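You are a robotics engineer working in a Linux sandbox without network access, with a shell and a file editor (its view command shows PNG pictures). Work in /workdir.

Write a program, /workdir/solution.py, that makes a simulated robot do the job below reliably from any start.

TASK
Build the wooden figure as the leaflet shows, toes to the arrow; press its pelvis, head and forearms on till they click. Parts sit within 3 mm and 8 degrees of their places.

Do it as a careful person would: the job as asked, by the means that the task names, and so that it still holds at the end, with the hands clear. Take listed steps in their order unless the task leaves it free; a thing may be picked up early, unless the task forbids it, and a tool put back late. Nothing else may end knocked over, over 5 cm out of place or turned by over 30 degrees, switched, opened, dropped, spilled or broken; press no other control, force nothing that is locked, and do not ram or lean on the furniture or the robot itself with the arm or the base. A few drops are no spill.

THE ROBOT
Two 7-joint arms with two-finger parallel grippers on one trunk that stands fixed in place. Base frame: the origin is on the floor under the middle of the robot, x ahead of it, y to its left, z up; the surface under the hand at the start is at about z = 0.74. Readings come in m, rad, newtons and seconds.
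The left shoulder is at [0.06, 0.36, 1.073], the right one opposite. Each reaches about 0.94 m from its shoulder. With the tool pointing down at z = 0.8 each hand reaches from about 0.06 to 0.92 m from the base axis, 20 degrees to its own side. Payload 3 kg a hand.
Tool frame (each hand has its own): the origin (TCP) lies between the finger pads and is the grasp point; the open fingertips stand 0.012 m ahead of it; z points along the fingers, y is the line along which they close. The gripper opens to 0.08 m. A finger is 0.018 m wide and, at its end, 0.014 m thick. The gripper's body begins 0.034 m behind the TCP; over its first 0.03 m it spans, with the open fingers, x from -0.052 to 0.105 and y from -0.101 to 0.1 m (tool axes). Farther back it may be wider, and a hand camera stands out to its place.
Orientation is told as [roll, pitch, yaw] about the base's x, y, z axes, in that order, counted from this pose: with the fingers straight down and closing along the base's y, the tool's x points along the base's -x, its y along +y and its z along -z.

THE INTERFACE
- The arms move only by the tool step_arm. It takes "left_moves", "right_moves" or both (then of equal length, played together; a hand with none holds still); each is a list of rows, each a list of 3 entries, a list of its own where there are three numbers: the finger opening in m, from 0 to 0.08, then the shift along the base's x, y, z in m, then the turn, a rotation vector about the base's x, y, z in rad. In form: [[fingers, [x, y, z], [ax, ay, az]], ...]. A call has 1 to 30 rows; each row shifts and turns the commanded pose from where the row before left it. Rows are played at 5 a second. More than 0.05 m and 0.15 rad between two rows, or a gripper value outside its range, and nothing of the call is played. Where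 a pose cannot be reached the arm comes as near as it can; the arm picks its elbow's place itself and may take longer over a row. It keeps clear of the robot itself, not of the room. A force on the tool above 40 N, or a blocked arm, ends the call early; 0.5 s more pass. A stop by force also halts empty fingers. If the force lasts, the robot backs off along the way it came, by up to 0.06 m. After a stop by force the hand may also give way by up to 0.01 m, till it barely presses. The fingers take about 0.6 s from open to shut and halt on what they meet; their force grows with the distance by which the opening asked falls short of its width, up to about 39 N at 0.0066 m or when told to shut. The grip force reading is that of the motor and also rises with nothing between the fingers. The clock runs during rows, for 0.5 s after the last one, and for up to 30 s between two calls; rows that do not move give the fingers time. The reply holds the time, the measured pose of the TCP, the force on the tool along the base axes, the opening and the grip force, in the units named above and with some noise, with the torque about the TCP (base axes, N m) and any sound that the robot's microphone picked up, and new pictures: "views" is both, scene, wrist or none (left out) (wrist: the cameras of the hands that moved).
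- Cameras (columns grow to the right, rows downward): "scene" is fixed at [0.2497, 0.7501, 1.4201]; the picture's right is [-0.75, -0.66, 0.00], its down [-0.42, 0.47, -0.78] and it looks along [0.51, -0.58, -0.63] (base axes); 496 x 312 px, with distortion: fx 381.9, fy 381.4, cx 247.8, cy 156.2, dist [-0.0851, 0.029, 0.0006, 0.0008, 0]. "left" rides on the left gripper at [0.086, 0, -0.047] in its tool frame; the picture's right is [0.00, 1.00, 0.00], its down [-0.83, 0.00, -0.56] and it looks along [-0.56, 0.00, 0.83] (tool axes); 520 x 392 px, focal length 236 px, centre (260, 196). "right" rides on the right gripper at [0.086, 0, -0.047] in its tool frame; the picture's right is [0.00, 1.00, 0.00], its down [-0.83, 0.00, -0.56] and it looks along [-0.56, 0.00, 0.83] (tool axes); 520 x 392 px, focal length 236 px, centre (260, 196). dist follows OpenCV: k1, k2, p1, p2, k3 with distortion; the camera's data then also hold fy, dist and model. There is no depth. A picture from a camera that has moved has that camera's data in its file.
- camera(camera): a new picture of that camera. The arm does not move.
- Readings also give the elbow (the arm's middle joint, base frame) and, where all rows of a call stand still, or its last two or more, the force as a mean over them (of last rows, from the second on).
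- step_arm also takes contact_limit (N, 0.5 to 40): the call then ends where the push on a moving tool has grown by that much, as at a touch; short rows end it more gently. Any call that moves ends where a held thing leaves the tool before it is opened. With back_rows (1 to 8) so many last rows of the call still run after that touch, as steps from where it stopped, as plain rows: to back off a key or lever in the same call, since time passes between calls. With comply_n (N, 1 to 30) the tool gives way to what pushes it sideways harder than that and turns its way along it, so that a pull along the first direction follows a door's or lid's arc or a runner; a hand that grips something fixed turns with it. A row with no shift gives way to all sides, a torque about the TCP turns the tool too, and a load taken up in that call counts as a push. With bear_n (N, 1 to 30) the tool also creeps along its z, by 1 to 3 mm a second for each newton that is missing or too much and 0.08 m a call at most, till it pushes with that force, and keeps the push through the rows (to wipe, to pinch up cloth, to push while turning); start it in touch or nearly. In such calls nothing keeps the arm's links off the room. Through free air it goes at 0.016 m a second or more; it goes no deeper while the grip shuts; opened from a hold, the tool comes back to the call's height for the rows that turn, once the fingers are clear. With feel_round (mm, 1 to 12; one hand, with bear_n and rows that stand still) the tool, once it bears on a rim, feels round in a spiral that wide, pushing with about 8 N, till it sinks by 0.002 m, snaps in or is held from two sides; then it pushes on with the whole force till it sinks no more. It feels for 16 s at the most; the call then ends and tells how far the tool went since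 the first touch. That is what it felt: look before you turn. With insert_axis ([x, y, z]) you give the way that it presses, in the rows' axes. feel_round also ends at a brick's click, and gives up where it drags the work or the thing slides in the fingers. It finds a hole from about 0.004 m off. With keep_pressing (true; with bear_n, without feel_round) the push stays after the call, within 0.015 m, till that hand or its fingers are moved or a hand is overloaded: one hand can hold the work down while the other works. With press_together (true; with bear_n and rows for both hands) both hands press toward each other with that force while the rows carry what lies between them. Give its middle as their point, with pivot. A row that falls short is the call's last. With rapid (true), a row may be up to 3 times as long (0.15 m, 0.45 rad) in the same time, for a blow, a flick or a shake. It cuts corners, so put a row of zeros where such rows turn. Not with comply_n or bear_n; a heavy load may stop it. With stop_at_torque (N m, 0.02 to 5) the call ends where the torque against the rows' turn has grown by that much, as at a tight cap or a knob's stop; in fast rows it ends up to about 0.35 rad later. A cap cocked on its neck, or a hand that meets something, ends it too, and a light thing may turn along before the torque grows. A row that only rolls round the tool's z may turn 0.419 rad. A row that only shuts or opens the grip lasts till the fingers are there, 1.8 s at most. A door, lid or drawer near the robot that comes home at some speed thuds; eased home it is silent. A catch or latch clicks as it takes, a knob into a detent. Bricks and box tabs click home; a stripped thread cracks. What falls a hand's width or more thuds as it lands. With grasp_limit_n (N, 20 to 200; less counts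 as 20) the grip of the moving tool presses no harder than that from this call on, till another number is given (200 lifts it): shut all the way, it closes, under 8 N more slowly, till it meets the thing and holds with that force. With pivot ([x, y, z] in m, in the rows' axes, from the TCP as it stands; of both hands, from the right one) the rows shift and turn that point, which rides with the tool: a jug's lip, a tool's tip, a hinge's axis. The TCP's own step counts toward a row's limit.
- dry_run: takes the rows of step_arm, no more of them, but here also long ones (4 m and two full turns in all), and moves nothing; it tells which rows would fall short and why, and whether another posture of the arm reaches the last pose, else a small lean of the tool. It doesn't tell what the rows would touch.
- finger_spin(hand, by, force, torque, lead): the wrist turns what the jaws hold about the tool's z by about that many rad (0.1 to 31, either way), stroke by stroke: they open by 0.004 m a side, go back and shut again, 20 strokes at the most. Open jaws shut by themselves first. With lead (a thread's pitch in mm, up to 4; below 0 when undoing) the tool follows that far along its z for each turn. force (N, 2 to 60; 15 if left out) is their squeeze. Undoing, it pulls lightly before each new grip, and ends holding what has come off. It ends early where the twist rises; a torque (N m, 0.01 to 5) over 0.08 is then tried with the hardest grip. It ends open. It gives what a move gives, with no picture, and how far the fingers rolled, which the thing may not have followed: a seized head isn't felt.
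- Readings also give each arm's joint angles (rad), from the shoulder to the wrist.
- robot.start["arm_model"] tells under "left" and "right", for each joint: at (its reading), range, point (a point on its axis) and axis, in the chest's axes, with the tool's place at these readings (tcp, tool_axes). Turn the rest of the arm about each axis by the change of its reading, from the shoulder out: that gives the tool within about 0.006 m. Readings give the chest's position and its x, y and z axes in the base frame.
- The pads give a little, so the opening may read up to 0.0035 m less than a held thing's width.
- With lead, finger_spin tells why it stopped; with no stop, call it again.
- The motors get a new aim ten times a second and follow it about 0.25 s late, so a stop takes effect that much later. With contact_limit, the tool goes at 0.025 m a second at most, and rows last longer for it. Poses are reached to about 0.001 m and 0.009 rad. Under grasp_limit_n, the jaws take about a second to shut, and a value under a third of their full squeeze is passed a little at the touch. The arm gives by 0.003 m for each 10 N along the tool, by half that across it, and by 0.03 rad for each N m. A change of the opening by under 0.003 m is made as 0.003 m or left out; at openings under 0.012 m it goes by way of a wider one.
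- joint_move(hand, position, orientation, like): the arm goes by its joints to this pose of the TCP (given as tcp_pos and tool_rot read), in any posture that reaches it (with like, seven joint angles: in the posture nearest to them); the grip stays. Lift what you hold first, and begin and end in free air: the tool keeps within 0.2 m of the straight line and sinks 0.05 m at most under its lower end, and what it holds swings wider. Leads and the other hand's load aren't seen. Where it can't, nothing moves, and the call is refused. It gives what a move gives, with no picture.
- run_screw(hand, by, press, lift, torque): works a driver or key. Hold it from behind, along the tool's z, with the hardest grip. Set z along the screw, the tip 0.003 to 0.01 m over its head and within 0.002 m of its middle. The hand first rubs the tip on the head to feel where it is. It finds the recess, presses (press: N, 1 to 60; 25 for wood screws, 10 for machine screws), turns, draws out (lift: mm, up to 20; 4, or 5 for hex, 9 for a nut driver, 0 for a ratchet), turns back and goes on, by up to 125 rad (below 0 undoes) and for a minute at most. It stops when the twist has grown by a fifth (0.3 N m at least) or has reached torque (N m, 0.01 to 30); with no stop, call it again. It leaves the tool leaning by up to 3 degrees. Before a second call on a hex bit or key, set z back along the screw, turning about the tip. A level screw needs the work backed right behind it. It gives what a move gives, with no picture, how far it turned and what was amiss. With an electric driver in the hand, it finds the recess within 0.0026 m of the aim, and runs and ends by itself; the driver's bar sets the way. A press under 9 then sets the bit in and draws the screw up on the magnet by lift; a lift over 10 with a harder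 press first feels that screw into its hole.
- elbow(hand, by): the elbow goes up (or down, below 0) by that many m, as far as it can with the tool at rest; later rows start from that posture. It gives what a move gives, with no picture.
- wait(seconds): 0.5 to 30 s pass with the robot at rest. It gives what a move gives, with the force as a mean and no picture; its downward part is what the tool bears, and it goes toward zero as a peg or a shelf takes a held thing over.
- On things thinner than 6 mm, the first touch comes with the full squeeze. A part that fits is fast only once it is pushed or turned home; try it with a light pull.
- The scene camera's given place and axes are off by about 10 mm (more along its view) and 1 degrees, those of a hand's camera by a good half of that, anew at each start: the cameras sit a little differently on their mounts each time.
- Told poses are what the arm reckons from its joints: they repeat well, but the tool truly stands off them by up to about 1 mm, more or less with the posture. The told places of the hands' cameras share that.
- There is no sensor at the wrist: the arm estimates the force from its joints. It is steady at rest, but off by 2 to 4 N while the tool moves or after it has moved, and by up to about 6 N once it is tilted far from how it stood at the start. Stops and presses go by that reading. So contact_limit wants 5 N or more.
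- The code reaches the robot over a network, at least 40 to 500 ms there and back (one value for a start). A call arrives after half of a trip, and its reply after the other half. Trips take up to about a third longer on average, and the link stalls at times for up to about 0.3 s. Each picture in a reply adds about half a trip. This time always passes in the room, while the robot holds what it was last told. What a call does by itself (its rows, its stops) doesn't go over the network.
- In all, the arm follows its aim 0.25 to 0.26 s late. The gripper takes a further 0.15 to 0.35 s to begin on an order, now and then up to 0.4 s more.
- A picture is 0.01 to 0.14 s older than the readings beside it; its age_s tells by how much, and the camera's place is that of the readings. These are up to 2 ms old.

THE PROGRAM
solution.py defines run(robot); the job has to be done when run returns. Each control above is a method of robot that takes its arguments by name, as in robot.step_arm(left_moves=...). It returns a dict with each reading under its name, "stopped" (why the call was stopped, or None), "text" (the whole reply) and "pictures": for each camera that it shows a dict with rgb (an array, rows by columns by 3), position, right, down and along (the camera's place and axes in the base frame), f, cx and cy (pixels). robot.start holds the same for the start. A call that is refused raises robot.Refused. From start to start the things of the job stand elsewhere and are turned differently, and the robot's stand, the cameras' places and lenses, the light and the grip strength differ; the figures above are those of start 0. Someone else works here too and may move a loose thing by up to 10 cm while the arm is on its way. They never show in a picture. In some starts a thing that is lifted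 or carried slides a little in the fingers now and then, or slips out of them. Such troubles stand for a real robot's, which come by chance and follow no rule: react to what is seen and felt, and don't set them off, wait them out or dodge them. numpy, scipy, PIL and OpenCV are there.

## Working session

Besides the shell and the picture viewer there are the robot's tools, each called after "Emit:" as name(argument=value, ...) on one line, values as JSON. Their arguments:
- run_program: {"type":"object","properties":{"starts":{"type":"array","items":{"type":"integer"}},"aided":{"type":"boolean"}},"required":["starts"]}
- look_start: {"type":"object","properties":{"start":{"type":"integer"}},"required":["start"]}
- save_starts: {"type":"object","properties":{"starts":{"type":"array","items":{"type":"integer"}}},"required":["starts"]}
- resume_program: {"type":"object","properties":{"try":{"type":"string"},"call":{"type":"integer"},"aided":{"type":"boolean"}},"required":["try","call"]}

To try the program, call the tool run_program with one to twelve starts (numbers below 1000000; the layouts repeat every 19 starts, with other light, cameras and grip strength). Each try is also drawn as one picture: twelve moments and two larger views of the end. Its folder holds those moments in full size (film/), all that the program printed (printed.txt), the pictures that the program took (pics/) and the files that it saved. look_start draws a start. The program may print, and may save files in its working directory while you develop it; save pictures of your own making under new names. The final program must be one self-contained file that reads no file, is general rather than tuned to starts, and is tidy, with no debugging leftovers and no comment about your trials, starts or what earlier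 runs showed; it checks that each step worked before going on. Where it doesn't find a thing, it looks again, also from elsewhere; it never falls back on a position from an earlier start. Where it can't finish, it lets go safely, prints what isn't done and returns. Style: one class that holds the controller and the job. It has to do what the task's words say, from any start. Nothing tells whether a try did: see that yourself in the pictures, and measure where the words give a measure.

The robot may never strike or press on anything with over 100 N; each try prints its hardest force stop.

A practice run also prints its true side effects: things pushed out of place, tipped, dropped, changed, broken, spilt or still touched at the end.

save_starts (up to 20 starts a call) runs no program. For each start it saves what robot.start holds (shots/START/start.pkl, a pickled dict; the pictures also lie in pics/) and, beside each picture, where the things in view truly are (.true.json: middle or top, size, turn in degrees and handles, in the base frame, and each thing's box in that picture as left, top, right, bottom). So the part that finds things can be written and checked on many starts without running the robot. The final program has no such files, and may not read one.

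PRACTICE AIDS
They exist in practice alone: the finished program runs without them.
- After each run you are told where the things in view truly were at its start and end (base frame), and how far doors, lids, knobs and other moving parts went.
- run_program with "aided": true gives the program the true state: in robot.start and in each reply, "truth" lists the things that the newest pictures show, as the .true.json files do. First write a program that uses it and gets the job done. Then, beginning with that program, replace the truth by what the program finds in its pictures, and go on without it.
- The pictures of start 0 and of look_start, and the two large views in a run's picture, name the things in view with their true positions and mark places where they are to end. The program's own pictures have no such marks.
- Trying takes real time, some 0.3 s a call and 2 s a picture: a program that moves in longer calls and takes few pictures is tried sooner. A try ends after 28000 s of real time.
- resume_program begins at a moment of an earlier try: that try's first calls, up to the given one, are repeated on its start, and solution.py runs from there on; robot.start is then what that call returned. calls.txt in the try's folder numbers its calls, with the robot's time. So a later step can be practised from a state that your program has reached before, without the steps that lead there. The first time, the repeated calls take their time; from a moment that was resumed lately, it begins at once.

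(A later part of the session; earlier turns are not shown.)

```bash
cd /workdir/dev; cat kin.py shapes.py motion.py
```

```text
import numpy as np
from scipy.spatial.transform import Rotation

X, Y, Z = np.eye(3)
TOOL_DOWN = np.diag([-1.0, 1.0, -1.0])
REST = np.array([0.0, 0.0, 0.0, 2.1, 0.0, 1.2, -0.8])


def unit(v):
    return np.asarray(v, float) / (np.linalg.norm(v, axis=-1, keepdims=True) + 1e-12)


def pose(position=(0, 0, 0), rotation=np.eye(3)):
    T = np.eye(4)
    T[:3, :3], T[:3, 3] = rotation, position
    return T


def turn(axis, angle):
    return pose(rotation=Rotation.from_rotvec(np.multiply(axis, angle)).as_matrix())


def frame(position, z, x):
    """The pose at position with the given z axis and its x axis as near to x as it can be."""
    z = unit(z)
    y = unit(np.cross(z, x))
    return pose(position, np.column_stack([np.cross(y, z), y, z]))


def inv(T):
    return np.linalg.inv(T)


def apply(T, points):
    return np.asarray(points, float) @ T[:3, :3].T + T[:3, 3]


def arm_from(start, hand):
    model = start["arm_model"][hand]
    chest = pose(start["chest position"], Rotation.from_matrix(np.transpose(start["chest axes"])).as_matrix())
    axes = unit(np.array(model["axis"]) @ chest[:3, :3].T)
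    cross = np.array([np.cross(np.eye(3), a) for a in axes])
    tool = chest @ pose(model["tcp"], Rotation.from_matrix(np.transpose(model["tool_axes"])).as_matrix())
    return dict(at=np.array(model["at"]), range=np.array(model["range"]), axes=axes, cross=cross,
                points=apply(chest, model["point"]), tool=tool)


def forward(arm, q):
    """Joint places, joint axes and tool poses for rows of joint angles."""
    angle = (q - arm["at"])[..., None, None]
    step = np.zeros(q.shape + (4, 4))
    step[..., :3, :3] = np.eye(3) + np.sin(angle) * arm["cross"] + (1 - np.cos(angle)) * (arm["cross"] @ arm["cross"])
    step[..., :3, 3] = arm["points"] - (step[..., :3, :3] @ arm["points"][..., None])[..., 0]
    step[..., 3, 3] = 1
    for j in range(1, 7):
        step[:, j] = step[:, j - 1] @ step[:, j]
    points = (step[..., :3, :3] @ arm["points"][..., None])[..., 0] + step[..., :3, 3]
    return points, (step[..., :3, :3] @ arm["axes"][..., None])[..., 0], step[:, 6] @ arm["tool"]


def settle(arm, goals, q, steps, margin=0.15, pull=0.15):
    """Damped least squares from q to the goal poses; gives the joint angles and which goals were met."""
    low, high = arm["range"][:, 0] + margin, arm["range"][:, 1] - margin
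    low[3] = 0.75
    stiffness = np.array([0.3, 0.3, 1.0, 0.0, 0.3, 0.1, 0.1])
    for k in range(steps + 1):
        points, axes, tool = forward(arm, q)
        twist = Rotation.from_matrix(goals[:, :3, :3] @ tool[:, :3, :3].transpose(0, 2, 1)).as_rotvec()
        error = np.concatenate([goals[:, :3, 3] - tool[:, :3, 3], 0.25 * twist], 1)
        if k == steps:
            return q, np.linalg.norm(error, axis=1) < 0.0015
        J = np.concatenate([np.cross(axes, tool[:, None, :3, 3] - points), 0.25 * axes], 2).transpose(0, 2, 1)
        J = J * np.where((q <= low) | (q >= high), 0.2, 1.0)[:, None]
        wish = (stiffness * (REST - q) + 3 * (np.maximum(low + 0.3 - q, 0) - np.maximum(q - high + 0.3, 0)))
        wish = wish * (pull if k < steps - 4 else 0.0)
        need = error - (J @ wish[..., None])[..., 0]
        dq = wish + (J.transpose(0, 2, 1) @ np.linalg.solve(J @ J.transpose(0, 2, 1) + 1e-4 * np.eye(6), need[..., None]))[..., 0]
        q = np.clip(q + dq / np.maximum(1, abs(dq).max(1, keepdims=True) / 0.5), low, high)


def postures(arm, goals):
    """For each goal, several joint solutions (rows) and their costs, infinite where there is none."""
    seeds = [(q5, q6, q7) for q5, q6 in ((0, 0.9), (1.9, 1.0), (-1.9, 1.0), (0, 2.5)) for q7 in (-2.3, 0.7)]
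    q = np.tile(REST, (len(goals), len(seeds), 1))
    q[..., 4:] = seeds
    out = goals[:, :3, 3] - 0.2 * goals[:, :3, 2] - arm["points"][0]
    q[..., 0] = arm["axes"][0, 2] * np.arctan2(out[:, 1], out[:, 0])[:, None]
    q, met = settle(arm, np.repeat(goals, len(seeds), 0), q.reshape(-1, 7), 26)
    slack = np.minimum(q - arm["range"][:, 0], arm["range"][:, 1] - q).min(1)
    cost = 0.6 * q[:, 2] ** 2 + 0.1 * q[:, 4] ** 2 + 4 * np.maximum(0.45 - slack, 0) + np.maximum(1.2 - q[:, 3], 0)
    return q.reshape(len(goals), -1, 7), np.where(met, cost, np.inf).reshape(len(goals), -1)
from kin import *
from scipy.spatial import ConvexHull
from types import SimpleNamespace

TABLE = 0.74
BOARD = TABLE + 0.008
NOTHING, WOOD, HOLE, STEEL, DISC, PRINT = range(6)
ARM_SLOPE = np.radians(40)


def lathe(profile, depth=1.0, power=2.0, corners=20):
    """Corners of a body along z from (height, half width) pairs; depth and power make it oval or boxy."""
    a = np.arange(corners) * 2 * np.pi / corners
    ring = np.column_stack([np.cos(a), np.sin(a)])
    ring = np.sign(ring) * abs(ring) ** (2 / power) * [1, depth]
    return np.vstack([np.column_stack([ring * r, np.full(corners, z)]) for z, r in profile])


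def ball(centre, radius, low=-1.0, high=1.0):
    a = np.linspace(np.arcsin(low), np.arcsin(high), 8)
    return lathe(zip(radius * np.sin(a), radius * np.cos(a) + 0.01)) * 1.01 + centre


def block(xs, ys, zs):
    return np.array([(x, y, z) for x in xs for y in ys for z in zs], float)


def mouth(z, radius, x=0.0):
    return HOLE, lathe([(z - 0.1, radius), (z + 0.1, radius)], corners=16) + [x, 0, 0]


def pin(low, high, radius):
    return lathe([(low, radius), (high - radius, radius), (high - 0.3 * radius, 0.75 * radius), (high, 0.3 * radius)], corners=10)


def shoulder(side):
    """The frame of a shoulder pin on the chest, in mm."""
    return frame([29 * side, 0, 41], [np.cos(ARM_SLOPE) * side, 0, np.sin(ARM_SLOPE)], [side, 0, -1])


def convex(material, corners):
    """A convex piece from points in mm."""
    hull = ConvexHull(corners / 1000)
    corners = hull.points[hull.vertices]
    centre = (corners.min(0) + corners.max(0)) / 2
    cones = hull.points[hull.simplices] - centre
    inside = centre + np.average(cones.sum(1) / 4, 0, abs(np.linalg.det(cones)))
    return SimpleNamespace(material=material, corners=corners, faces=np.unique(hull.equations.round(6), axis=0),
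                           inside=inside, volume=hull.volume,
                           centre=centre, radius=np.linalg.norm(corners - centre, axis=1).max())


def skin_of(piece, step):
    """Points spread over a piece's surface."""
    grid = block(*[np.linspace(a, b, int((b - a) / step) + 2) for a, b in zip(piece.corners.min(0), piece.corners.max(0))])
    depth = grid @ piece.faces[:, :3].T + piece.faces[:, 3]
    return (grid - depth.max(1, keepdims=True) * piece.faces[depth.argmax(1), :3])[abs(depth.max(1)) < step / 2]


def shape(*pieces):
    pieces = [convex(*piece) for piece in pieces]
    skin = [skin_of(piece, 0.008 if piece.material == DISC else 0.004) for piece in pieces if piece.material not in (HOLE, PRINT)]
    wood = [piece for piece in pieces if piece.material in (WOOD, DISC)]
    middle = np.average([piece.inside for piece in wood], 0, [piece.volume for piece in wood])
    return SimpleNamespace(pieces=pieces, skin=np.vstack(skin), middle=middle, volume=sum(piece.volume for piece in wood))


def tube(profile, hole):
    return shape((WOOD, lathe(profile)), mouth(0, hole), mouth(profile[-1][0], hole))


FOOTPRINT = np.vstack([lathe([(22, 7), (22.3, 7)]) + [x, y, 0] for x in (-5, 5) for y in (7, -32)])
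SHAPES = {
    "base": shape((DISC, lathe([(0, 68), (20, 68), (22, 66)], corners=40)),
                  (PRINT, FOOTPRINT + [14, 0, 0]), (PRINT, FOOTPRINT - [14, 0, 0]),
                  (PRINT, np.vstack([block([-7.5, 7.5], [-43], [22, 22.3]), block([0], [-56], [22, 22.3])])),
                  (STEEL, pin(22, 184, 2) + [14, 0, 0]), (STEEL, pin(22, 184, 2) - [14, 0, 0])),
    "foot": shape((WOOD, block([-9, 9], [-7, 10], [0, 15])),
                  (WOOD, np.vstack([block([-9, 9], [-7], [0, 15]), block([-10, 10], [-27], [0, 8.5]),
                                    block([-5.5, 5.5], [-35], [0, 6.2])])), mouth(0, 3.3), mouth(15, 3.3)),
    "shin": tube([(0, 6), (3, 7.1), (27, 8.9), (40, 10), (50, 9.7), (55, 8.8), (58, 7.5)], 3.3),
    "knee": shape((WOOD, ball([0, 0, 7], 9, -7 / 9, 7 / 9)), mouth(0, 3.3), mouth(14, 3.3)),
    "thigh": tube([(0, 7), (3, 8.4), (15, 9.8), (27, 11.1), (40, 12), (48, 12), (54, 10.7), (58, 7.7)], 3.3),
    "pelvis": shape((WOOD, lathe([(0, 23), (4, 25.3), (10, 26), (19, 25.3), (27, 22.8), (32, 19.6)], 0.558, 2.6, 28)),
                    (STEEL, block([-2.5, 2.5], [-2.5, 2.5], [32, 127])), mouth(0, 3.3, 14), mouth(0, 3.3, -14)),
    "waist": shape((WOOD, ball([0, 0, 8.5], 13, -8.5 / 13, 8.5 / 13)), mouth(0, 4.9), mouth(17, 4.9)),
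    "chest": shape((WOOD, lathe([(0, 18.8), (10, 22.3), (20, 24.5), (32, 26.2), (42, 26), (50, 23)], 0.61, 2.5, 28)),
                   *[(WOOD, ball(shoulder(side)[:3, 3], 9.5)) for side in (1, -1)],
                   *[(STEEL, apply(shoulder(side), pin(9, 27.5, 2.3))) for side in (1, -1)],
                   *[(HOLE, block([-3.8, 3.8], [-3.8, 3.8], [z - 0.1, z + 0.1])) for z in (0, 50)]),
    "neck": tube([(0, 7.3), (1.5, 8.5), (10.5, 8.5), (12, 7.3)], 4.9),
    "head": shape((WOOD, lathe([(0, 8.3), (5, 10.9), (12, 13.2), (19, 14.4), (25, 14.5), (31, 13.4), (36, 10.9), (39.5, 6.2),
                                (41, 1.5)])), mouth(0, 4.9)),
    "upper arm": shape((WOOD, lathe([(0, 7.2), (3, 8.3), (10, 9), (25, 8.3), (42, 6.8)])), (WOOD, ball([0, 0, 45.8], 7, -0.8, 0.72)),
                       (STEEL, pin(50.8, 61, 2)), mouth(0, 3.3)),
    "forearm": shape((WOOD, lathe([(0, 5.6), (3, 7.1), (10, 7.6), (38, 5.2)])), (WOOD, ball([0, 0, 41.2], 5)),
                     (WOOD, ball([0, 0, 0], 1) * [8.4, 4.2, 14.6] + [0, 0, 56.3]), mouth(0, 3)),
}
STOCK = ["base", "pelvis", "waist", "chest", "neck", "head"] + 2 * ["foot", "shin", "knee", "thigh", "upper arm", "forearm"]


def pierce(piece, T, origin, rays):
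    """How far along each ray the piece at pose T is met; infinite where it is missed."""
    origin, rays = apply(inv(T), origin), rays @ T[:3, :3]
    depth = np.full(len(rays), np.inf)
    near = np.linalg.norm(np.cross(piece.centre - origin, unit(rays)), axis=1) < piece.radius
    if near.any():
        slope = rays[near] @ piece.faces[:, :3].T + 1e-12
        reach = -(piece.faces[:, :3] @ origin + piece.faces[:, 3]) / slope
        enter, leave = np.where(slope < 0, reach, 0).max(1), np.where(slope > 0, reach, np.inf).min(1)
        depth[near] = np.where(enter < leave, enter, np.inf)
    return depth


def gripper_boxes(opening):
    """Boxes (low and high corner, tool frame) around the gripper; the first four are the fingers."""
    w = opening * 500
    fingers = [[(-9, w, -10), (9, w + 15, 12)], [(-11, w + 2, -34), (11, w + 27, -10)]]
    fingers += [[(a[0], -b[1], a[2]), (b[0], -a[1], b[2])] for a, b in fingers]
    body = [[(-21, -102, -100), (21, 102, -34)], [(-53, -17, -100), (0, 17, -44)], [(0, -9, -105), (90, 9, -55)],
            [(64, -16, -70), (107, 16, -33)], [(-48, -48, -200), (48, 48, -95)], [(-25, -102, -145), (25, 102, -95)]]
    return np.array(fingers + body) / 1000


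def box_distance(boxes, points):
    """Distance of each point from the nearest of the boxes."""
    points = points.astype(np.float32)[..., None, :]
    gap = np.maximum(np.maximum(boxes[:, 0].astype(np.float32) - points, points - boxes[:, 1].astype(np.float32)), 0)
    return np.sqrt(np.einsum("...i,...i", gap, gap).min(-1))


def board_distance(boards, points):
    """How far points lie beside the nearest board; below zero over it."""
    return np.min([(abs(apply(inv(T), points)[..., :2]) - half).max(-1) for T, half in boards], 0, initial=1.0)
from shapes import *
from scipy.spatial import cKDTree
from scipy.sparse.csgraph import dijkstra
import itertools

HANDS = {"left": 1, "right": -1}
OPEN = 0.08
WALL_GAP = 0.02
MOUNT = frame([0.086, 0, -0.047], [-0.56, 0, 0.83], Y)


class Stuck(Exception):
    """A step could not be done as planned."""


def euler(R):
    """Roll, pitch and yaw of a tool orientation, as the robot tells them."""
    R = R @ TOOL_DOWN
    roll = np.arctan2(R[2, 1], R[2, 2])
    R = R @ turn(X, -roll)[:3, :3]
    return [roll, np.arctan2(-R[2, 0], R[2, 2]), np.arctan2(-R[0, 1], R[1, 1])]


def shifted(T, by):
    return pose(T[:3, 3] + by, T[:3, :3])


def gap(A, B):
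    """The shift and the turn, in base axes, that lead from pose A to pose B."""
    return B[:3, 3] - A[:3, 3], Rotation.from_matrix(B[:3, :3] @ A[:3, :3].T).as_rotvec()


def aimed(eye, at, heading):
    """The tool pose that puts its camera at eye, looking at a point, with the fingers toward heading."""
    along = unit(np.subtract(at, eye))
    return frame(eye, along, np.cross(heading, along)) @ inv(MOUNT)


def arm_balls(arm, q):
    """Centres and radii of balls around the forearm, the wrist and (the last five) the gripper."""
    points, axes, tool = forward(arm, q)
    elbow, wrist = points[:, 3], points[:, 4]
    balls = [(elbow + share * (wrist - elbow), 0.07) for share in (0.3, 0.55, 0.8)]
    balls += [(elbow + side * 0.06 * axes[:, 3], 0.075) for side in (1, -1)]
    balls += [(wrist + side * 0.055 * axes[:, 5], 0.06) for side in (1, -1)]
    local = [((0, 0, -0.2), 0.055), ((0, 0, -0.25), 0.05), ((0, 0, -0.01), 0.035), ((0, 0, -0.09), 0.06),
             ((0, 0.07, -0.08), 0.055), ((0, -0.07, -0.08), 0.055), ((0.08, 0, -0.055), 0.035)]
    balls += [(tool[:, :3, 3] + tool[:, :3, :3] @ centre, radius) for centre, radius in local]
    return np.stack([centre for centre, _ in balls], 1), np.array([radius for _, radius in balls]), tool


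def other(hand):
    return "right" if hand == "left" else "left"


def backed(T, by):
    """A tool pose drawn back along the fingers."""
    return T @ pose([0, 0, -by])


class Motion:
    def __init__(self, robot):
        self.robot = robot
        self.state = dict(robot.start)
        self.arms = {hand: arm_from(robot.start, hand) for hand in HANDS}
        self.opening = {hand: OPEN for hand in HANDS}
        self.held = {hand: None for hand in HANDS}
        self.trail = {hand: [self.joints(hand)] for hand in HANDS}
        self.parking = {}
        for hand, side in HANDS.items():
            q, cost = postures(self.arms[hand], frame([0.34, 0.38 * side, 1.14], -Z, -X)[None])
            self.parking[hand] = q[0, cost.argmin()]
        self.random = np.random.default_rng(0)
        self.way_out = {hand: None for hand in HANDS}
        self.parts = [SimpleNamespace(number=k, kind=kind, T=None, mounted=kind == "base") for k, kind in enumerate(STOCK)]
        self.base, self.boards = self.parts[0], []
        self.mount_error = {hand: np.zeros(6) for hand in HANDS}
        self.fixtures = block(np.arange(0.3, 1.0, 0.02), np.arange(-0.6, 0.7, 0.02), [TABLE + 0.19])
        self.fixtures[(self.fixtures[:, 0] > 0.75) & (self.fixtures[:, 1] > -0.05), 2] = TABLE + 0.25
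        self.front, self.back, self.end = 0.3, 1.0, -0.52

    # ---- moving ----

    def call(self, control, **arguments):
        reply = getattr(self.robot, control)(**arguments)
        self.state.update(reply)
        return reply

    def tool(self, hand):
        rotation = Rotation.from_euler("xyz", self.state[hand + "_tool_rot"]).as_matrix()
        return pose(self.state[hand + "_tcp_pos"], rotation @ TOOL_DOWN)

    def joints(self, hand):
        return np.array(self.state[hand + "_joint angles"])

    def width(self, hand):
        return self.state[hand + "_grip_width"]

    def rows(self, hand, goals, step):
        """Rows that lead the tool from pose to pose in straight lines."""
        rows = []
        for here, goal in zip([self.tool(hand)] + goals, goals):
            shift, twist = gap(here, goal)
            count = min(int(max(np.linalg.norm(shift) / step, np.linalg.norm(twist) / 0.08)) + 1, 29 // len(goals))
            rows += [[self.opening[hand], list(shift / count), list(twist / count)]] * count
        return rows + [[self.opening[hand], [0, 0, 0], [0, 0, 0]]]

    def slide(self, hand, *goals, step=0.015, **options):
        return self.call("step_arm", **{hand + "_moves": self.rows(hand, list(goals), step)}, **options)

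    def fingers(self, hand, opening, rows=3, **options):
        self.opening[hand] = opening
        return self.call("step_arm", **{hand + "_moves": [[opening, [0, 0, 0], [0, 0, 0]]] * rows}, **options)

    def standing(self, *ignored):
        """The parts whose places are known and that are in no hand."""
        return [part for part in self.parts if part.T is not None and part not in ignored + tuple(self.held.values())]

    def obstacles(self, *ignored):
        return np.vstack([self.fixtures] + [apply(part.T, SHAPES[part.kind].skin) for part in self.standing(*ignored)])

    def level(self, points):
        """The height of what lies under points: the table, a board or the figure's base."""
        z = np.where(board_distance(self.boards, points) < 0.002, BOARD, TABLE)
        if self.base in self.standing():
            z = np.where(np.linalg.norm(points[..., :2] - self.base.T[:2, 3], axis=-1) < 0.069, TABLE + 0.022, z)
        return z

    def wall_distance(self, points):
        return np.minimum(self.back - points[..., 0], points[..., 1] - self.end + WALL_GAP)

    def gripper_room(self, tools, opening, points):
        """How far the gripper stays from the points, the table and the walls at each tool pose, up to 3 cm."""
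        tools, boxes = np.array(tools), gripper_boxes(opening)
        corners = np.vstack([block(*box.T) for box in boxes])
        low, high = corners.min(0) - 0.03, corners.max(0) + 0.03
        middle = tools[:, :3, 3] - 0.08 * tools[:, :3, 2]
        points = points[((points > middle.min(0) - 0.19) & (points < middle.max(0) + 0.19)).all(1)]
        room = []
        for T in tools:
            local = (points - T[:3, 3]) @ T[:3, :3]
            local = local[((local > low) & (local < high)).all(1)]
            room.append(box_distance(boxes, local).min(initial=0.03))
        placed = corners @ tools[:, :3, :3].transpose(0, 2, 1) + tools[:, None, :3, 3]
        return np.minimum(room, np.minimum(placed[..., 2] - self.level(placed) + 0.002, self.wall_distance(placed) - 0.005).min(1))

    def arm_room(self, hand, q, tree):
        """How far the arm behind the gripper stays from obstacles, walls and the other arm in each posture."""
        centres, radii, _ = arm_balls(self.arms[hand], q)
        second = other(hand)
        aside = self.joints(second) if self.held[second] else self.parking[second]
        apart = np.linalg.norm(centres[:, :, None] - arm_balls(self.arms[second], aside[None])[0], axis=-1) - radii[:, None] - radii
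        centres, radii = centres[:, :-5], radii[:-5]
        near = np.minimum(tree.query(centres, distance_upper_bound=0.12)[0], self.wall_distance(centres))
        near = np.minimum(near, centres[..., 2] - BOARD)
        return np.minimum((near - radii).min(1), apart.min((1, 2)))

    def room(self, hand, q, points, tree):
        """How far the whole arm stays from everything in each posture; what it holds is also kept over the table."""
        tools = forward(self.arms[hand], q)[2]
        room = np.minimum(self.arm_room(hand, q, tree), self.gripper_room(tools, self.width(hand), points))
        part = self.held[hand]
        if part:
            skin = apply(part.grip, SHAPES[part.kind].skin[::3]) @ tools[:, :3, :3].transpose(0, 2, 1) + tools[:, None, :3, 3]
            near = np.minimum(tree.query(skin, distance_upper_bound=0.03)[0], skin[..., 2] - BOARD)
            room = np.min([room, near.min(1), self.wall_distance(skin).min(1), tools[:, 0, 3] - self.front + 0.01], 0)
            if part.kind == "base":
                room[(tools @ part.grip)[:, 2, 2] < 0.96] = -1
        return room

    def reach(self, hand, chains, tree):
        """For each chain of nearby tool poses, the best posture at its first pose and its cost (infinite: none)."""
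        arm, chains = self.arms[hand], np.array(chains)
        q, cost = postures(arm, chains[:, 0])
        cost = cost + 0.05 * abs(q - self.joints(hand)).max(2)
        which = np.nonzero(np.isfinite(cost))
        if len(which[0]):
            following = q[which]
            fine = self.arm_room(hand, following, tree) > 0.012
            for k in range(1, chains.shape[1]):
                before = following
                following, met = settle(arm, chains[which[0], k], before, 7, margin=0.08, pull=0.0)
                fine &= met & (abs(following - before).max(1) < 0.7) & (self.arm_room(hand, following, tree) > 0.005)
            cost[which] = np.where(fine, cost[which], np.inf)
        best = cost.argmin(1)
        return q[np.arange(len(q)), best], cost.min(1)

    def waypoints(self, hand, start, goal):
        """The start, the goal, and raised, withdrawn or earlier postures to go by."""
        arm, seeds, vias = self.arms[hand], [], []
        for q, T in zip((start, goal), forward(arm, np.array([start, goal]))[2]):
            inward = unit((arm["points"][0] - T[:3, 3]) * [1, 1, 0])
            for back, rise, draw in ((0.05, 0.02, 0), (0, 0.08, 0), (0.03, 0.16, 0.03), (0.08, 0.05, 0.1), (0, 0.27, 0.12)):
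                vias.append(shifted(backed(T, back), rise * Z + draw * inward))
                seeds.append(q)
        q, met = settle(arm, np.array(vias), np.array(seeds), 12, margin=0.1, pull=0.0)
        hubs = start + self.random.uniform(0, 1, (16, 7)) * (goal - start)
        hubs[:, :4] += self.random.uniform(0.3, 1, (16, 1)) * ([0.0, -0.3, 0.0, 2.0] - hubs[:, :4])
        return np.vstack([start, goal, q[met], hubs, self.parking[hand], *self.trail[hand][-5:]])

    def passable(self, hand, ends, rooms, points, tree):
        """Whether the joints can go straight from one posture to another; rooms tell how tight the two ends are."""
        count = int(np.clip(np.linalg.norm((ends[1] - ends[0]) * [40, 40, 30, 30, 18, 18, 8]), 4, 60))
        q, steps = np.linspace(*ends, count), np.arange(count)
        track = forward(self.arms[hand], q)[2][:, :3, 3]
        swing = np.linalg.norm(track - np.linspace(track[0], track[-1], count), axis=1).max()
        need = np.minimum(0.8 * rooms[0] + 0.002 * (steps - 1), 0.8 * rooms[1] + 0.002 * (steps[::-1] - 1))
        need = np.clip(need, min(0.003, rooms.min() - 0.001), 0.02)
        return (swing < 0.19 and track[:, 2].min() > track[[0, -1], 2].min() - 0.04
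                and all((self.room(hand, q[k::3], points, tree) >= need[k::3]).all() for k in range(3)))

    def travel(self, hand, goal, posture=None):
        """Go to a tool pose in free air by the joints, round whatever is in the way; an idle other hand goes aside."""
        if not self.held[other(hand)] and posture is not self.parking[hand]:
            self.park(other(hand))
        arm, points = self.arms[hand], self.obstacles()
        tree = cKDTree(points)
        if posture is None:
            (posture,), (cost,) = self.reach(hand, [[goal]], tree)
            if not np.isfinite(cost):
                raise Stuck("a pose is out of reach")
        nodes = self.waypoints(hand, self.joints(hand), posture)
        tools, rooms = forward(arm, nodes)[2], self.room(hand, nodes, points, tree)
        tools[1] = goal
        length, checked, here = abs(nodes[:, None] - nodes).max(2) + 0.7, set(), 0
        length[2:][rooms[2:] < 0.012] = np.inf
        while here != 1:
            onward, legs = dijkstra(length.T, indices=1, return_predecessors=True)[1], []
            if onward[here] < 0:
                raise Stuck("there is no free way")
            while not legs or legs[-1][1] != 1:
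                at = legs[-1][1] if legs else here
                legs.append((at, onward[at]))
            unchecked = [leg for leg in legs if leg not in checked]
            if unchecked:
                leg = unchecked[-1]
                checked.add(leg)
                if not self.passable(hand, nodes[list(leg)], rooms[list(leg)], points, tree):
                    length[leg] = np.inf
                continue
            ahead = onward[here]
            try:
                reply = self.call("joint_move", hand=hand, position=list(tools[ahead, :3, 3]),
                                  orientation=euler(tools[ahead, :3, :3]), like=list(nodes[ahead]))
            except self.robot.Refused:
                length[here, ahead] = np.inf
                continue
            if reply["stopped"]:
                raise Stuck("the arm was stopped on its way")
            self.trail[hand].append(self.joints(hand))
            here = ahead

    def parked(self, hand):
        return abs(self.joints(hand) - self.parking[hand]).max() < 0.1

    def park(self, hand):
        if not self.parked(hand):
            self.travel(hand, forward(self.arms[hand], self.parking[hand][None])[2][0], self.parking[hand])
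```

```bash
cd /workdir/dev; cat vision.py find.py
```

```text
from motion import *
import cv2
from scipy.optimize import least_squares

FINGER = 6


def told_camera(picture):
    axes = np.column_stack([picture["right"], picture["down"], picture["along"]])
    return pose(picture["position"], Rotation.from_matrix(axes).as_matrix())


def nudged(T, change):
    """A pose shifted and turned in its own axes."""
    return T @ pose(change[:3], Rotation.from_rotvec(change[3:6]).as_matrix())


def project(view, points):
    """Pixel places and depths of points."""
    local = (points - view.T[:3, 3]) @ view.T[:3, :3]
    return local[..., :2] / np.maximum(local[..., 2:], 0.005) * view.f + view.centre, local[..., 2]


def rays_of(view, pixels):
    return np.column_stack([(pixels - view.centre) / view.f, np.ones(len(pixels))]) @ view.T[:3, :3].T


def on_level(view, pixels, z):
    rays = rays_of(view, pixels)
    return view.T[:3, 3] + rays * ((z - view.T[2, 3]) / rays[:, 2:])


def sample(image, pixels):
    pixels = pixels.astype(np.float32)
    return cv2.remap(image, pixels[..., 0], pixels[..., 1], cv2.INTER_LINEAR)


def in_picture(view, pixels, border=2):
    return ((pixels > border) & (pixels < 2 * view.centre - border)).all(-1)


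def colours(rgb):
    """Masks of the table's wood, the boards' blue and pale paper or wall."""
    red, green, blue = np.moveaxis(cv2.GaussianBlur(rgb.astype(np.float32), (0, 0), 1.2) + 1, 2, 0)
    table = (blue < 0.55 * red) & (green > 0.5 * red) & (green < 0.95 * red) & (red > 25)
    board = (red < 0.85 * blue) & (blue > 25)
    return table, board, ~table & ~board & (green > 55) & (blue > 0.7 * red)


def table_matches(views, search):
    """Pixel pairs of the same spots of table grain in pairs of views."""
    cell, half = 0.001, 18
    middle = np.median([on_level(view, view.centre[None], TABLE)[0] for view in views], 0)
    steps = np.arange(-300, 300) * cell
    grid = block(middle[0] + steps, middle[1] + steps, [TABLE]).reshape(600, 600, 3)
    grains, masks, matches = [], [], []
    for view in views:
        pixels, depth = project(view, grid)
        grain = sample(np.log(view.rgb[..., :2].mean(2, dtype=np.float32) + 10), pixels)
        mask = sample(colours(view.rgb)[0].astype(np.uint8), pixels)
        mask *= (depth > 0) & (np.linalg.norm(grid - view.T[:3, 3], axis=2) < 0.52)
        grains.append((cv2.GaussianBlur(grain, (0, 0), 0.8) - cv2.GaussianBlur(grain, (0, 0), 4)) * cv2.erode(mask, np.ones((5, 5))))
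        masks.append(mask.astype(np.float32))
    reach = half + search
    for i, j in itertools.combinations(range(len(views)), 2):
        shared, found = cv2.blur(masks[i] * masks[j], (2 * half + 1,) * 2) > 0.93, []
        for r, c in itertools.product(range(reach, 600 - reach, 30), repeat=2):
            if not shared[r, c]:
                continue
            score = cv2.matchTemplate(grains[j][r - reach:r + reach + 1, c - reach:c + reach + 1],
                                      grains[i][r - half:r + half + 1, c - half:c + half + 1], cv2.TM_CCOEFF_NORMED)
            _, best, _, (b, a) = cv2.minMaxLoc(score)
            if best < 0.5 or min(a, b) < 1 or max(a, b) >= 2 * search:
                continue
            s = score[a - 1:a + 2, b - 1:b + 2]
            mixed = (s[2, 2] + s[0, 0] - s[0, 2] - s[2, 0]) / 4
            curve = [[s[0, 1] + s[2, 1] - 2 * best, mixed], [mixed, s[1, 0] + s[1, 2] - 2 * best]]
            if np.linalg.det(curve) > 1e-5:
                fine = np.linalg.solve(curve, [(s[0, 1] - s[2, 1]) / 2, (s[1, 0] - s[1, 2]) / 2])
                if abs(fine).max() <= 1:
                    found.append((grid[r, c], grid[r, c] + cell * np.append(fine + [a - search, b - search], 0)))
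        if found:
            here, there = np.swapaxes(found, 0, 1)
            matches.append((views[i], project(views[i], here)[0], views[j], project(views[j], there)[0]))
    return matches


def calibrate(views):
    """The error of a hand camera's mount, from the table's grain in several views; and the misfit that is left."""
    error = np.zeros(7)

    def misfit(error):
        for view in views:
            view.T = nudged(view.told, error)
        level = TABLE + error[6]
        apart = [(on_level(a, here, level) - on_level(b, there, level))[:, :2].ravel() for a, here, b, there in matches]
        return 1000 * np.concatenate(apart + [np.full(30, 0.3 * error[6])])

    for search, scales in ((24, (5, 1.5, 0.5)), (6, (0.4,)), (3, (0.3,))):
        matches = table_matches(views, search)
        for scale in scales:
            error = least_squares(misfit, error, loss="cauchy", f_scale=scale, x_scale=0.001).x
        left = misfit(error)[:-30]
    return error[:6], np.median(abs(left)) / 1000 if len(left) > 200 else np.inf


def finger_pieces(opening):
    """The fingers as they hide things from their own camera, a little enlarged."""
    pieces = []
    for side, w in itertools.product((1, -1), [opening * 500]):
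        pad = block([-10.5, 10.5], [side * (w - 1), side * (w + 15)], [-10, 13])
        stem = np.vstack([block([-10.5, 10.5], [side * (w + 4), side * (w + 16)], [-8]),
                          block([-13, 13], [side * (w + 10), side * (w + 30)], [-36])])
        pieces += [convex(FINGER, pad), convex(FINGER, stem)]
    return pieces


def clear_mask(view):
    """Where the fingers and their load leave the picture free."""
    clear = np.ones(view.rgb.shape[:2], np.uint8)
    for pieces, T in view.hand:
        for piece in pieces:
            cv2.fillConvexPoly(clear, cv2.convexHull(project(view, apply(T, piece.corners))[0].astype(np.int32)), 0)
    return clear


def cast(view, pixels, bodies):
    """The material met first at each pixel, the number of its body and its depth; bodies are (pieces, pose)."""
    rays, eye = rays_of(view, pixels), view.T[:3, 3]
    nearest, material, owner = np.full(len(rays), np.inf), np.zeros(len(rays), int), np.full(len(rays), -1)
    axis = unit(rays.mean(0))
    spread = np.arccos((unit(rays) @ axis).min().clip(-1, 1))
    for number, (pieces, T) in enumerate(bodies):
        for piece in pieces:
            to_centre = apply(T, piece.centre) - eye
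            distance = np.linalg.norm(to_centre)
            if np.arccos(np.clip(to_centre @ axis / distance, -1, 1)) < spread + np.arcsin(min(piece.radius / distance, 1)):
                depth = pierce(piece, T, eye, rays)
                first = depth < nearest
                nearest[first], material[first], owner[first] = depth[first], piece.material, number
    return material, owner, nearest


def outline(view, pieces, T, others):
    """Points (in the body's frame) on the visible outlines of a body, with their normals in the picture and materials."""
    points, normals, materials = [], [], []
    for piece in pieces:
        pixels, depth = project(view, apply(T, piece.corners))
        if depth.min() < 0.012:
            continue
        order = cv2.convexHull(pixels.astype(np.float32), returnPoints=False)[:, 0]
        order = np.append(order, order[0])
        edges = np.diff(pixels[order], axis=0)
        run = np.append(0, np.cumsum(np.linalg.norm(edges, axis=1)))
        count = int(np.clip(run[-1] / (1.5 if piece.material == HOLE else 3), 8, 120))
        places = (np.arange(count) + 0.5) * run[-1] / count
        which = np.searchsorted(run, places) - 1
        share = ((places - run[which]) / (run[which + 1] - run[which]))[:, None]
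        points.append(piece.corners[order[which]] * (1 - share) + piece.corners[order[which + 1]] * share)
        normals.append(unit(edges[which, ::-1] * [1, -1]))
        materials.append(np.full(count, piece.material))
    if not points:
        return np.zeros((0, 3)), np.zeros((0, 2)), np.zeros(0, int)
    points, normals, materials = np.vstack(points), np.vstack(normals), np.concatenate(materials)
    pixels = project(view, apply(T, points))[0]
    met, owner, _ = cast(view, np.vstack([pixels - 0.4 * normals, pixels + 1.5 * normals]),
                      [(pieces, T)] + view.hand + others)
    inside, outside = met.reshape(2, -1)
    keep = (inside == materials) & (owner[:len(points)] == 0) & (outside != materials) & (outside != FINGER)
    keep &= in_picture(view, pixels) & ~((materials == WOOD) & (outside == HOLE))
    return points[keep], normals[keep], materials[keep]


def find_edges(view, pixels, normals, materials, reach):
    """How far along each normal its material ends in the picture, and how clearly."""
    offsets = np.arange(-np.ceil(reach) - 2, np.ceil(reach) + 2.1, 0.5)
    lines = pixels[:, None] + offsets[:, None] * normals[:, None]
    profile = np.zeros(lines.shape[:2], np.float32)
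    for material in np.unique(materials):
        chosen = materials == material
        profile[chosen] = sample(view.maps[material], lines[chosen]) / 255
    fall, places = np.maximum(-np.diff(profile), 0), offsets[1:] - 0.25
    smooth = cv2.blur(fall, (5, 1))
    peak = places[(smooth * np.exp(-(places / reach) ** 2)).argmax(1)]
    fall = fall * (abs(places - peak[:, None]) < 2.1)
    clarity = fall.sum(1)
    return (fall * places).sum(1) / (clarity + 1e-6), clarity * (clarity > 0.2)


def fit(kind, T, views, others, slack, turn_slack, axes=np.eye(3), search=0.005, riding=False, near=None):
    """Move a body from pose T till its outlines lie on those in the views.

    slack and turn_slack tell how far it may be off along and about the given axes. A riding body's pose is told
    in the tool's frame. With near, only the outline round that point of the body counts. Gives the pose, the share
    of the outline that was found, and the outline's length.
    """
    pieces, start = SHAPES[kind].pieces, T
    middle = pieces[0].centre
    spread = np.concatenate([np.broadcast_to(slack, 3), np.broadcast_to(turn_slack, 3)])
    both = np.kron(np.eye(2), axes)
    prior = both @ np.diag(spread ** -2.0) @ both.T
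    share = count = 0
    for width in (search, search, max(0.5 * search, 0.0015), 0.0015, 0.001):
        seen = []
        for view in views:
            carrier = view.tool if riding else np.eye(4)
            points, normals, materials = outline(view, pieces, carrier @ T, others)
            if near is not None:
                close = np.linalg.norm(points - near, axis=1) < 0.045
                points, normals, materials = points[close], normals[close], materials[close]
            if len(points):
                pixels, depth = project(view, apply(carrier @ T, points))
                reach = np.clip(width * view.f / depth.mean(), 2.0, 25.0)
                offset, clarity = find_edges(view, pixels, normals, materials, reach)
                seen.append((view, carrier, points, normals, (pixels * normals).sum(1) + offset, clarity, reach))
        if not seen:
            return T, 0.0, 0
        for _ in range(3):
            centre = apply(T, middle)
            moved = np.concatenate([centre - apply(start, middle), gap(start, T)[1]])
            H, g, found = prior.copy(), -prior @ moved, []
            for view, carrier, points, normals, edge, clarity, reach in seen:
                placed = apply(T, points)
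                pixels, depth = project(view, apply(carrier, placed))
                slope = np.column_stack([normals * view.f, -((pixels - view.centre) * normals).sum(1)]) / depth[:, None]
                slope = slope @ view.T[:3, :3].T @ carrier[:3, :3]
                J = np.hstack([slope, np.cross(placed - centre, slope)])
                error = edge - (pixels * normals).sum(1)
                weight = clarity ** 2 / (1 + (error / (0.45 * reach)) ** 2) / 1.2 ** 2
                H, g = H + J.T @ (J * weight[:, None]), g + J.T @ (weight * error)
                found.append((clarity > 0) & (abs(error) < 1.0 + 0.0005 * view.f / depth))
            change = np.linalg.solve(H, g)
            T = pose(centre + change[:3]) @ turn(change[3:], 1) @ pose(-centre) @ T
        found = np.concatenate(found)
        share, count = found.mean(), len(found)
    return T, share, count
from vision import *
from scipy import ndimage
from scipy.optimize import linear_sum_assignment

UPWARD = {"foot": (Z, -Z, X, -X), "shin": (Z, -Z, Y), "knee": (Z, Y, Y + Z), "thigh": (Z, -Z, Y), "pelvis": (Z, Y),
          "waist": (Z, Y, Y + Z), "chest": (Z, -Z, Y), "neck": (Z, Y), "head": (Z, Y), "upper arm": (Z, Y),
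          "forearm": (Z, Y, X)}


def share_seen(views, masks, points, reach=0.6):
    """For a grid of points, the mean of the views' masks (0 to 255) where they show them, and how many do."""
    total, count = np.zeros((2,) + points.shape[:2], np.float32)
    for view, mask in zip(views, masks):
        pixels, depth = project(view, points)
        seen = sample(view.clear, pixels) * (depth > 0.02) * (depth < reach)
        total += seen * sample(mask, pixels).astype(np.float32) / 255
        count += seen
    return total / np.maximum(count, 1), count


def level_grid(xs, ys, z):
    return block(xs, ys, [z]).reshape(len(xs), len(ys), 3)


def regions(mask, grid, least):
    """Corner points, on the grid, of the mask's regions of more than so many cells; the largest first."""
    mask = cv2.morphologyEx(mask.astype(np.uint8), cv2.MORPH_OPEN, np.ones((7, 7)))
    contours = sorted(cv2.findContours(mask, cv2.RETR_EXTERNAL, cv2.CHAIN_APPROX_SIMPLE)[0], key=cv2.contourArea)[::-1]
    return [grid[c[:, 0, 1], c[:, 0, 0], :2].astype(np.float32) for c in contours if cv2.contourArea(c) > least]


def find_scenery(views):
    """The table's edges, the peg boards (pose and half sizes) and points on the leaflet's easel."""
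    xs, ys = np.arange(0.2, 1.35, 0.002), np.arange(-0.85, 0.7, 0.002)
    grid = level_grid(xs, ys, (TABLE + BOARD) / 2)
    masks = np.array([colours(view.rgb) for view in views], np.uint8) * 255
    table, board, paper = [share_seen(views, masks[:, k], grid, 0.9)[0] > 0.6 for k in range(3)]
    across, along = xs[table[:, abs(ys) < 0.45].mean(1) > 0.25], ys[table.mean(0) > 0.15]
    front, back, right = across.min(), across.max(), along.min()
    inside = (grid[..., 0] > front) & (grid[..., 0] < back) & (grid[..., 1] > right)
    boards = []
    for region in regions(board & inside, grid, 3000):
        middle, size, angle = cv2.minAreaRect(region)
        boards.append((pose([*middle, BOARD]) @ turn(Z, np.radians(angle)), np.array(size) / 2 + 0.003))
    easel = [np.zeros((0, 3))]
    for region in regions(paper & inside, grid, 8000)[:1]:
        corners = cv2.approxPolyDP(cv2.convexHull(region), 0.008, True)[:, 0]
        edges = np.roll(corners, -1, 0) - corners
        lower = edges[:, 1].argmin()
        T = frame([*corners[lower], TABLE], Z, [*edges[lower], 0])
        points = block(np.arange(-0.01, np.linalg.norm(edges[lower]) + 0.015, 0.008), np.arange(0, 0.24, 0.008), np.arange(0, 0.26, 0.008))
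        top = np.minimum(2.0 * points[:, 1] + 0.008, 0.25)
        shell = (points[:, 2] > top - 0.016) | (points[:, 0] == points[0, 0]) | (points[:, 0] == points[-1, 0])
        easel.append(apply(T, points[shell & (points[:, 2] <= top)]))
    return (front, back, right), boards, np.vstack(easel)


def find_pegs(views, boards):
    """Places on the boards where something small stands out in all views."""
    marks, pegs = [], []
    for view in views:
        light = (45 * np.log(cv2.GaussianBlur(view.rgb[..., 2].astype(np.float32), (0, 0), 0.6) + 10)).astype(np.uint8)
        marks.append(cv2.multiply(cv2.absdiff(light, cv2.medianBlur(light, 11)), 20))
    for T, half in boards:
        grid = apply(T, level_grid(*[np.arange(0.01 - h, h - 0.01, 0.001) for h in half], 0.002))
        mark = cv2.GaussianBlur(share_seen(views, marks, grid, 0.45)[0], (0, 0), 1)
        pegs += list(grid[(mark > 0.33) & (mark == ndimage.maximum_filter(mark, 21))])
    return pegs


def nearest_views(views, point, count):
    """The views that show a point best, from ways that differ."""
    seen = []
    for view in views:
        pixels, depth = project(view, point + 0.015 * np.vstack([X, -X, Y, -Y]))
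        if depth.min() > 0.03 and in_picture(view, pixels).all() and sample(view.clear, pixels[None]).all():
            seen.append(view)
    lines = np.array([view.T[:3, 3] - point for view in seen]).reshape(-1, 3)
    cost, chosen = np.linalg.norm(lines, axis=1), []
    for _ in range(min(count, len(seen))):
        chosen.append(seen[cost.argmin()])
        best = cost.argmin()
        cost = cost * (1 + 0.5 * np.exp(-(np.linalg.norm(unit(lines) - unit(lines[best]), axis=1) / 0.3) ** 2))
        cost[best] = np.inf
    return chosen


def judge(views, middle, radius, step, others):
    """A function that tells how much more of the views (in square mm each) a body near the middle would explain."""
    samples = []
    for view in views:
        centre, depth = project(view, middle)
        steps = np.arange(-radius, radius, step) * view.f / depth
        pixels = block(centre[0] + steps, centre[1] + steps, [0])[:, :2] + 0.3 * np.outer(np.tile(steps, len(steps)), [0.1, 0])
        pixels = pixels[in_picture(view, pixels)]
        if len(pixels):
            belief = np.array([sample(layer, pixels[None])[0] for layer in view.maps]) / 255
            belief = np.vstack([belief, np.full(len(pixels), 0.5)])
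            material, _, depth = cast(view, pixels, others + view.hand)
            samples.append((view.T[:3, 3], rays_of(view, pixels), belief, material, depth))

    def gain(kind, T):
        total = 0.0
        for eye, rays, belief, before, nearest in samples:
            after = before
            for piece in SHAPES[kind].pieces:
                depth = pierce(piece, T, eye, rays)
                after, nearest = np.where(depth < nearest, piece.material, after), np.minimum(depth, nearest)
            changed = np.nonzero(after != before)[0]
            total += (belief[after[changed], changed] - belief[before[changed], changed]).sum()
            total += (2 * belief[HOLE, after == HOLE] - 1).sum()
        return total * (1000 * step) ** 2 / max(len(samples), 1)

    return gain


def resting(kind, upward, heading, place):
    """The pose in which a part rests at a place with the given way of its own pointing up."""
    R = turn(Z, heading) @ inv(frame([0, 0, 0], upward, -Y if abs(unit(upward)[2]) > 0.9 else Z))
    middle = apply(R, SHAPES[kind].middle)
    return shifted(R, place - [middle[0], middle[1], apply(R, SHAPES[kind].skin)[:, 2].min()])


def guesses(kind, place, heading, headings=4):
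    """Poses in which a part may rest at a place, where the wood that was seen stretches along heading."""
    for upward in UPWARD[kind]:
        on_end = abs(unit(upward)[2]) > 0.9
        count = 1 if on_end and kind not in ("foot", "chest", "pelvis", "forearm") else 8 if kind in ("knee", "waist", "neck") else headings
        for k in range(count):
            yield resting(kind, upward, heading + 2 * np.pi * k / count, place)


def identify(views, cloud, kinds, level, others, expected=()):
    """For a cloud of wooden points, each kind's best pose there and how well it explains the views."""
    middle = cloud.mean(0)
    views = nearest_views(views, middle, 4) or views
    others = [(pieces, T) for pieces, T in others if np.linalg.norm(T[:2, 3] - middle[:2]) < 0.2]
    radius = np.linalg.norm(cloud - middle, axis=1).max() + 0.015
    rough, fine = judge(views, middle, radius, radius / 20, others), judge(views, middle, radius, radius / 40, others)
    tree = cKDTree(cloud[:, :2])
    thickest = cloud[max(tree.query_ball_point(cloud[:, :2], 0.018), key=len)]
    trials = [(rough(kind, T), kind, T) for kind, T in expected]
    for points in [cloud, thickest] if np.linalg.norm((thickest.mean(0) - middle)[:2]) > 0.005 else [cloud]:
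        stretch = np.linalg.eigh(np.cov(points[:, :2].T))[1][:, 1]
        place = np.append(points.mean(0)[:2], level(points.mean(0)))
        trials += [(rough(kind, T), kind, T) for kind in kinds for T in guesses(kind, place, np.arctan2(stretch[1], stretch[0]))]
    trials.sort(key=lambda trial: -trial[0])
    found, tried = {}, []
    for score, kind, T in trials:
        way = (kind, round(T[2, 2]))
        if score > 0.55 * trials[0][0] > 0 and tried.count(way) < 2 and len(tried) < 12:
            tried.append(way)
            T, share, _ = fit(kind, T, views, others, *leeway(T), search=0.006)
            if 0.95 < abs(T[2, 2]) < 0.9999:
                T = frame(T[:3, 3], Z * T[2, 2], T[:3, 0])
                T, share, _ = fit(kind, T, views, others, *leeway(T), search=0.003)
            score = fine(kind, T) * (0.75 + 0.25 * share) * (1.03 if T[2, 2] > 0.99 else 1.0)
            found[kind] = max(found.get(kind, (-np.inf, T)), (score, T), key=lambda result: result[0])
    return found


def leeway(T):
    """How far a resting part's guessed pose may be off: little in height and tilt where it stands on end."""
    return ([0.004, 0.004, 0.001], [0.003, 0.003, 0.4]) if abs(T[2, 2]) > 0.995 else ([0.004, 0.004, 0.003], 0.25)


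def wooden_clouds(views, level, low, high, bodies):
    """Clouds of points in a stretch of the table that look wooden in all views and belong to no known body."""
    xs, ys, zs = np.arange(low[0], high[0], 0.004), np.arange(low[1], high[1], 0.004), TABLE + np.arange(0.005, 0.08, 0.006)
    points = block(xs, ys, zs).reshape(len(xs), -1, 3)
    share, count = share_seen(views, [view.maps[WOOD] for view in views], points, 0.55)
    solid = (share > 0.72) & (count >= 2)
    free = points[solid][:, 2] > level(points[solid])
    for pieces, T in bodies:
        for piece in pieces:
            free &= (apply(inv(T), points[solid]) @ piece.faces[:, :3].T + piece.faces[:, 3]).max(1) > 0.005
    solid[solid] = free
    labels, count = ndimage.label(solid.reshape(len(xs), len(ys), -1))
    labels, points = labels[labels > 0], points[solid]
    return [cloud for cloud in (points[labels == k + 1] for k in range(count)) if len(cloud) >= 10 and cloud[:, 2].min() < TABLE + 0.04]


def find_parts(views, kinds, level, low, high, bodies):
    """The loose parts, out of the given kinds, that the views show in a stretch of the table: (kind, pose) pairs."""
    kinds, found = list(kinds), []
    while kinds:
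        known = bodies + [(SHAPES[kind].pieces, T) for kind, T in found]
        results = [identify(views, cloud, set(kinds), level, known) for cloud in wooden_clouds(views, level, low, high, known)]
        scores = np.array([[max(result.get(kind, (0,))[0], 0) for kind in kinds] for result in results]).reshape(-1, len(kinds))
        new = [(kinds[k], results[n][kinds[k]][1]) for n, k in zip(*linear_sum_assignment(-scores))
               if scores[n, k] > 0.35e6 * SHAPES[kinds[k]].volume ** (2 / 3)]
        if not new:
            break
        for kind, _ in new:
            kinds.remove(kind)
        found += new
    return found


def find_base(views):
    """The pose of the figure's base, or None."""
    grid = level_grid(np.arange(0.25, 1.05, 0.004), np.arange(-0.65, 0.65, 0.004), TABLE + 0.022)
    share, count = share_seen(views, [cv2.add(view.maps[DISC], view.maps[PRINT]) for view in views], grid)
    disc = cv2.getStructuringElement(cv2.MORPH_ELLIPSE, (35, 35)).astype(np.float32)
    match = cv2.filter2D(share * (count > 0), -1, disc / disc.sum())
    if match.max() < 0.5:
        return None
    middle = grid[np.unravel_index(match.argmax(), match.shape)]
    views = nearest_views(views, middle, 4)
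    gain = judge(views, middle, 0.06, 0.003, [])
    T = max((pose([*middle[:2], TABLE]) @ turn(Z, yaw) for yaw in np.arange(0, 2 * np.pi, np.pi / 12)), key=lambda T: gain("base", T))
    T, share, _ = fit("base", T, views, [], [0.005, 0.005, 0.001], [0.003, 0.003, 0.2], search=0.008)
    return T if share > 0.4 else None
```

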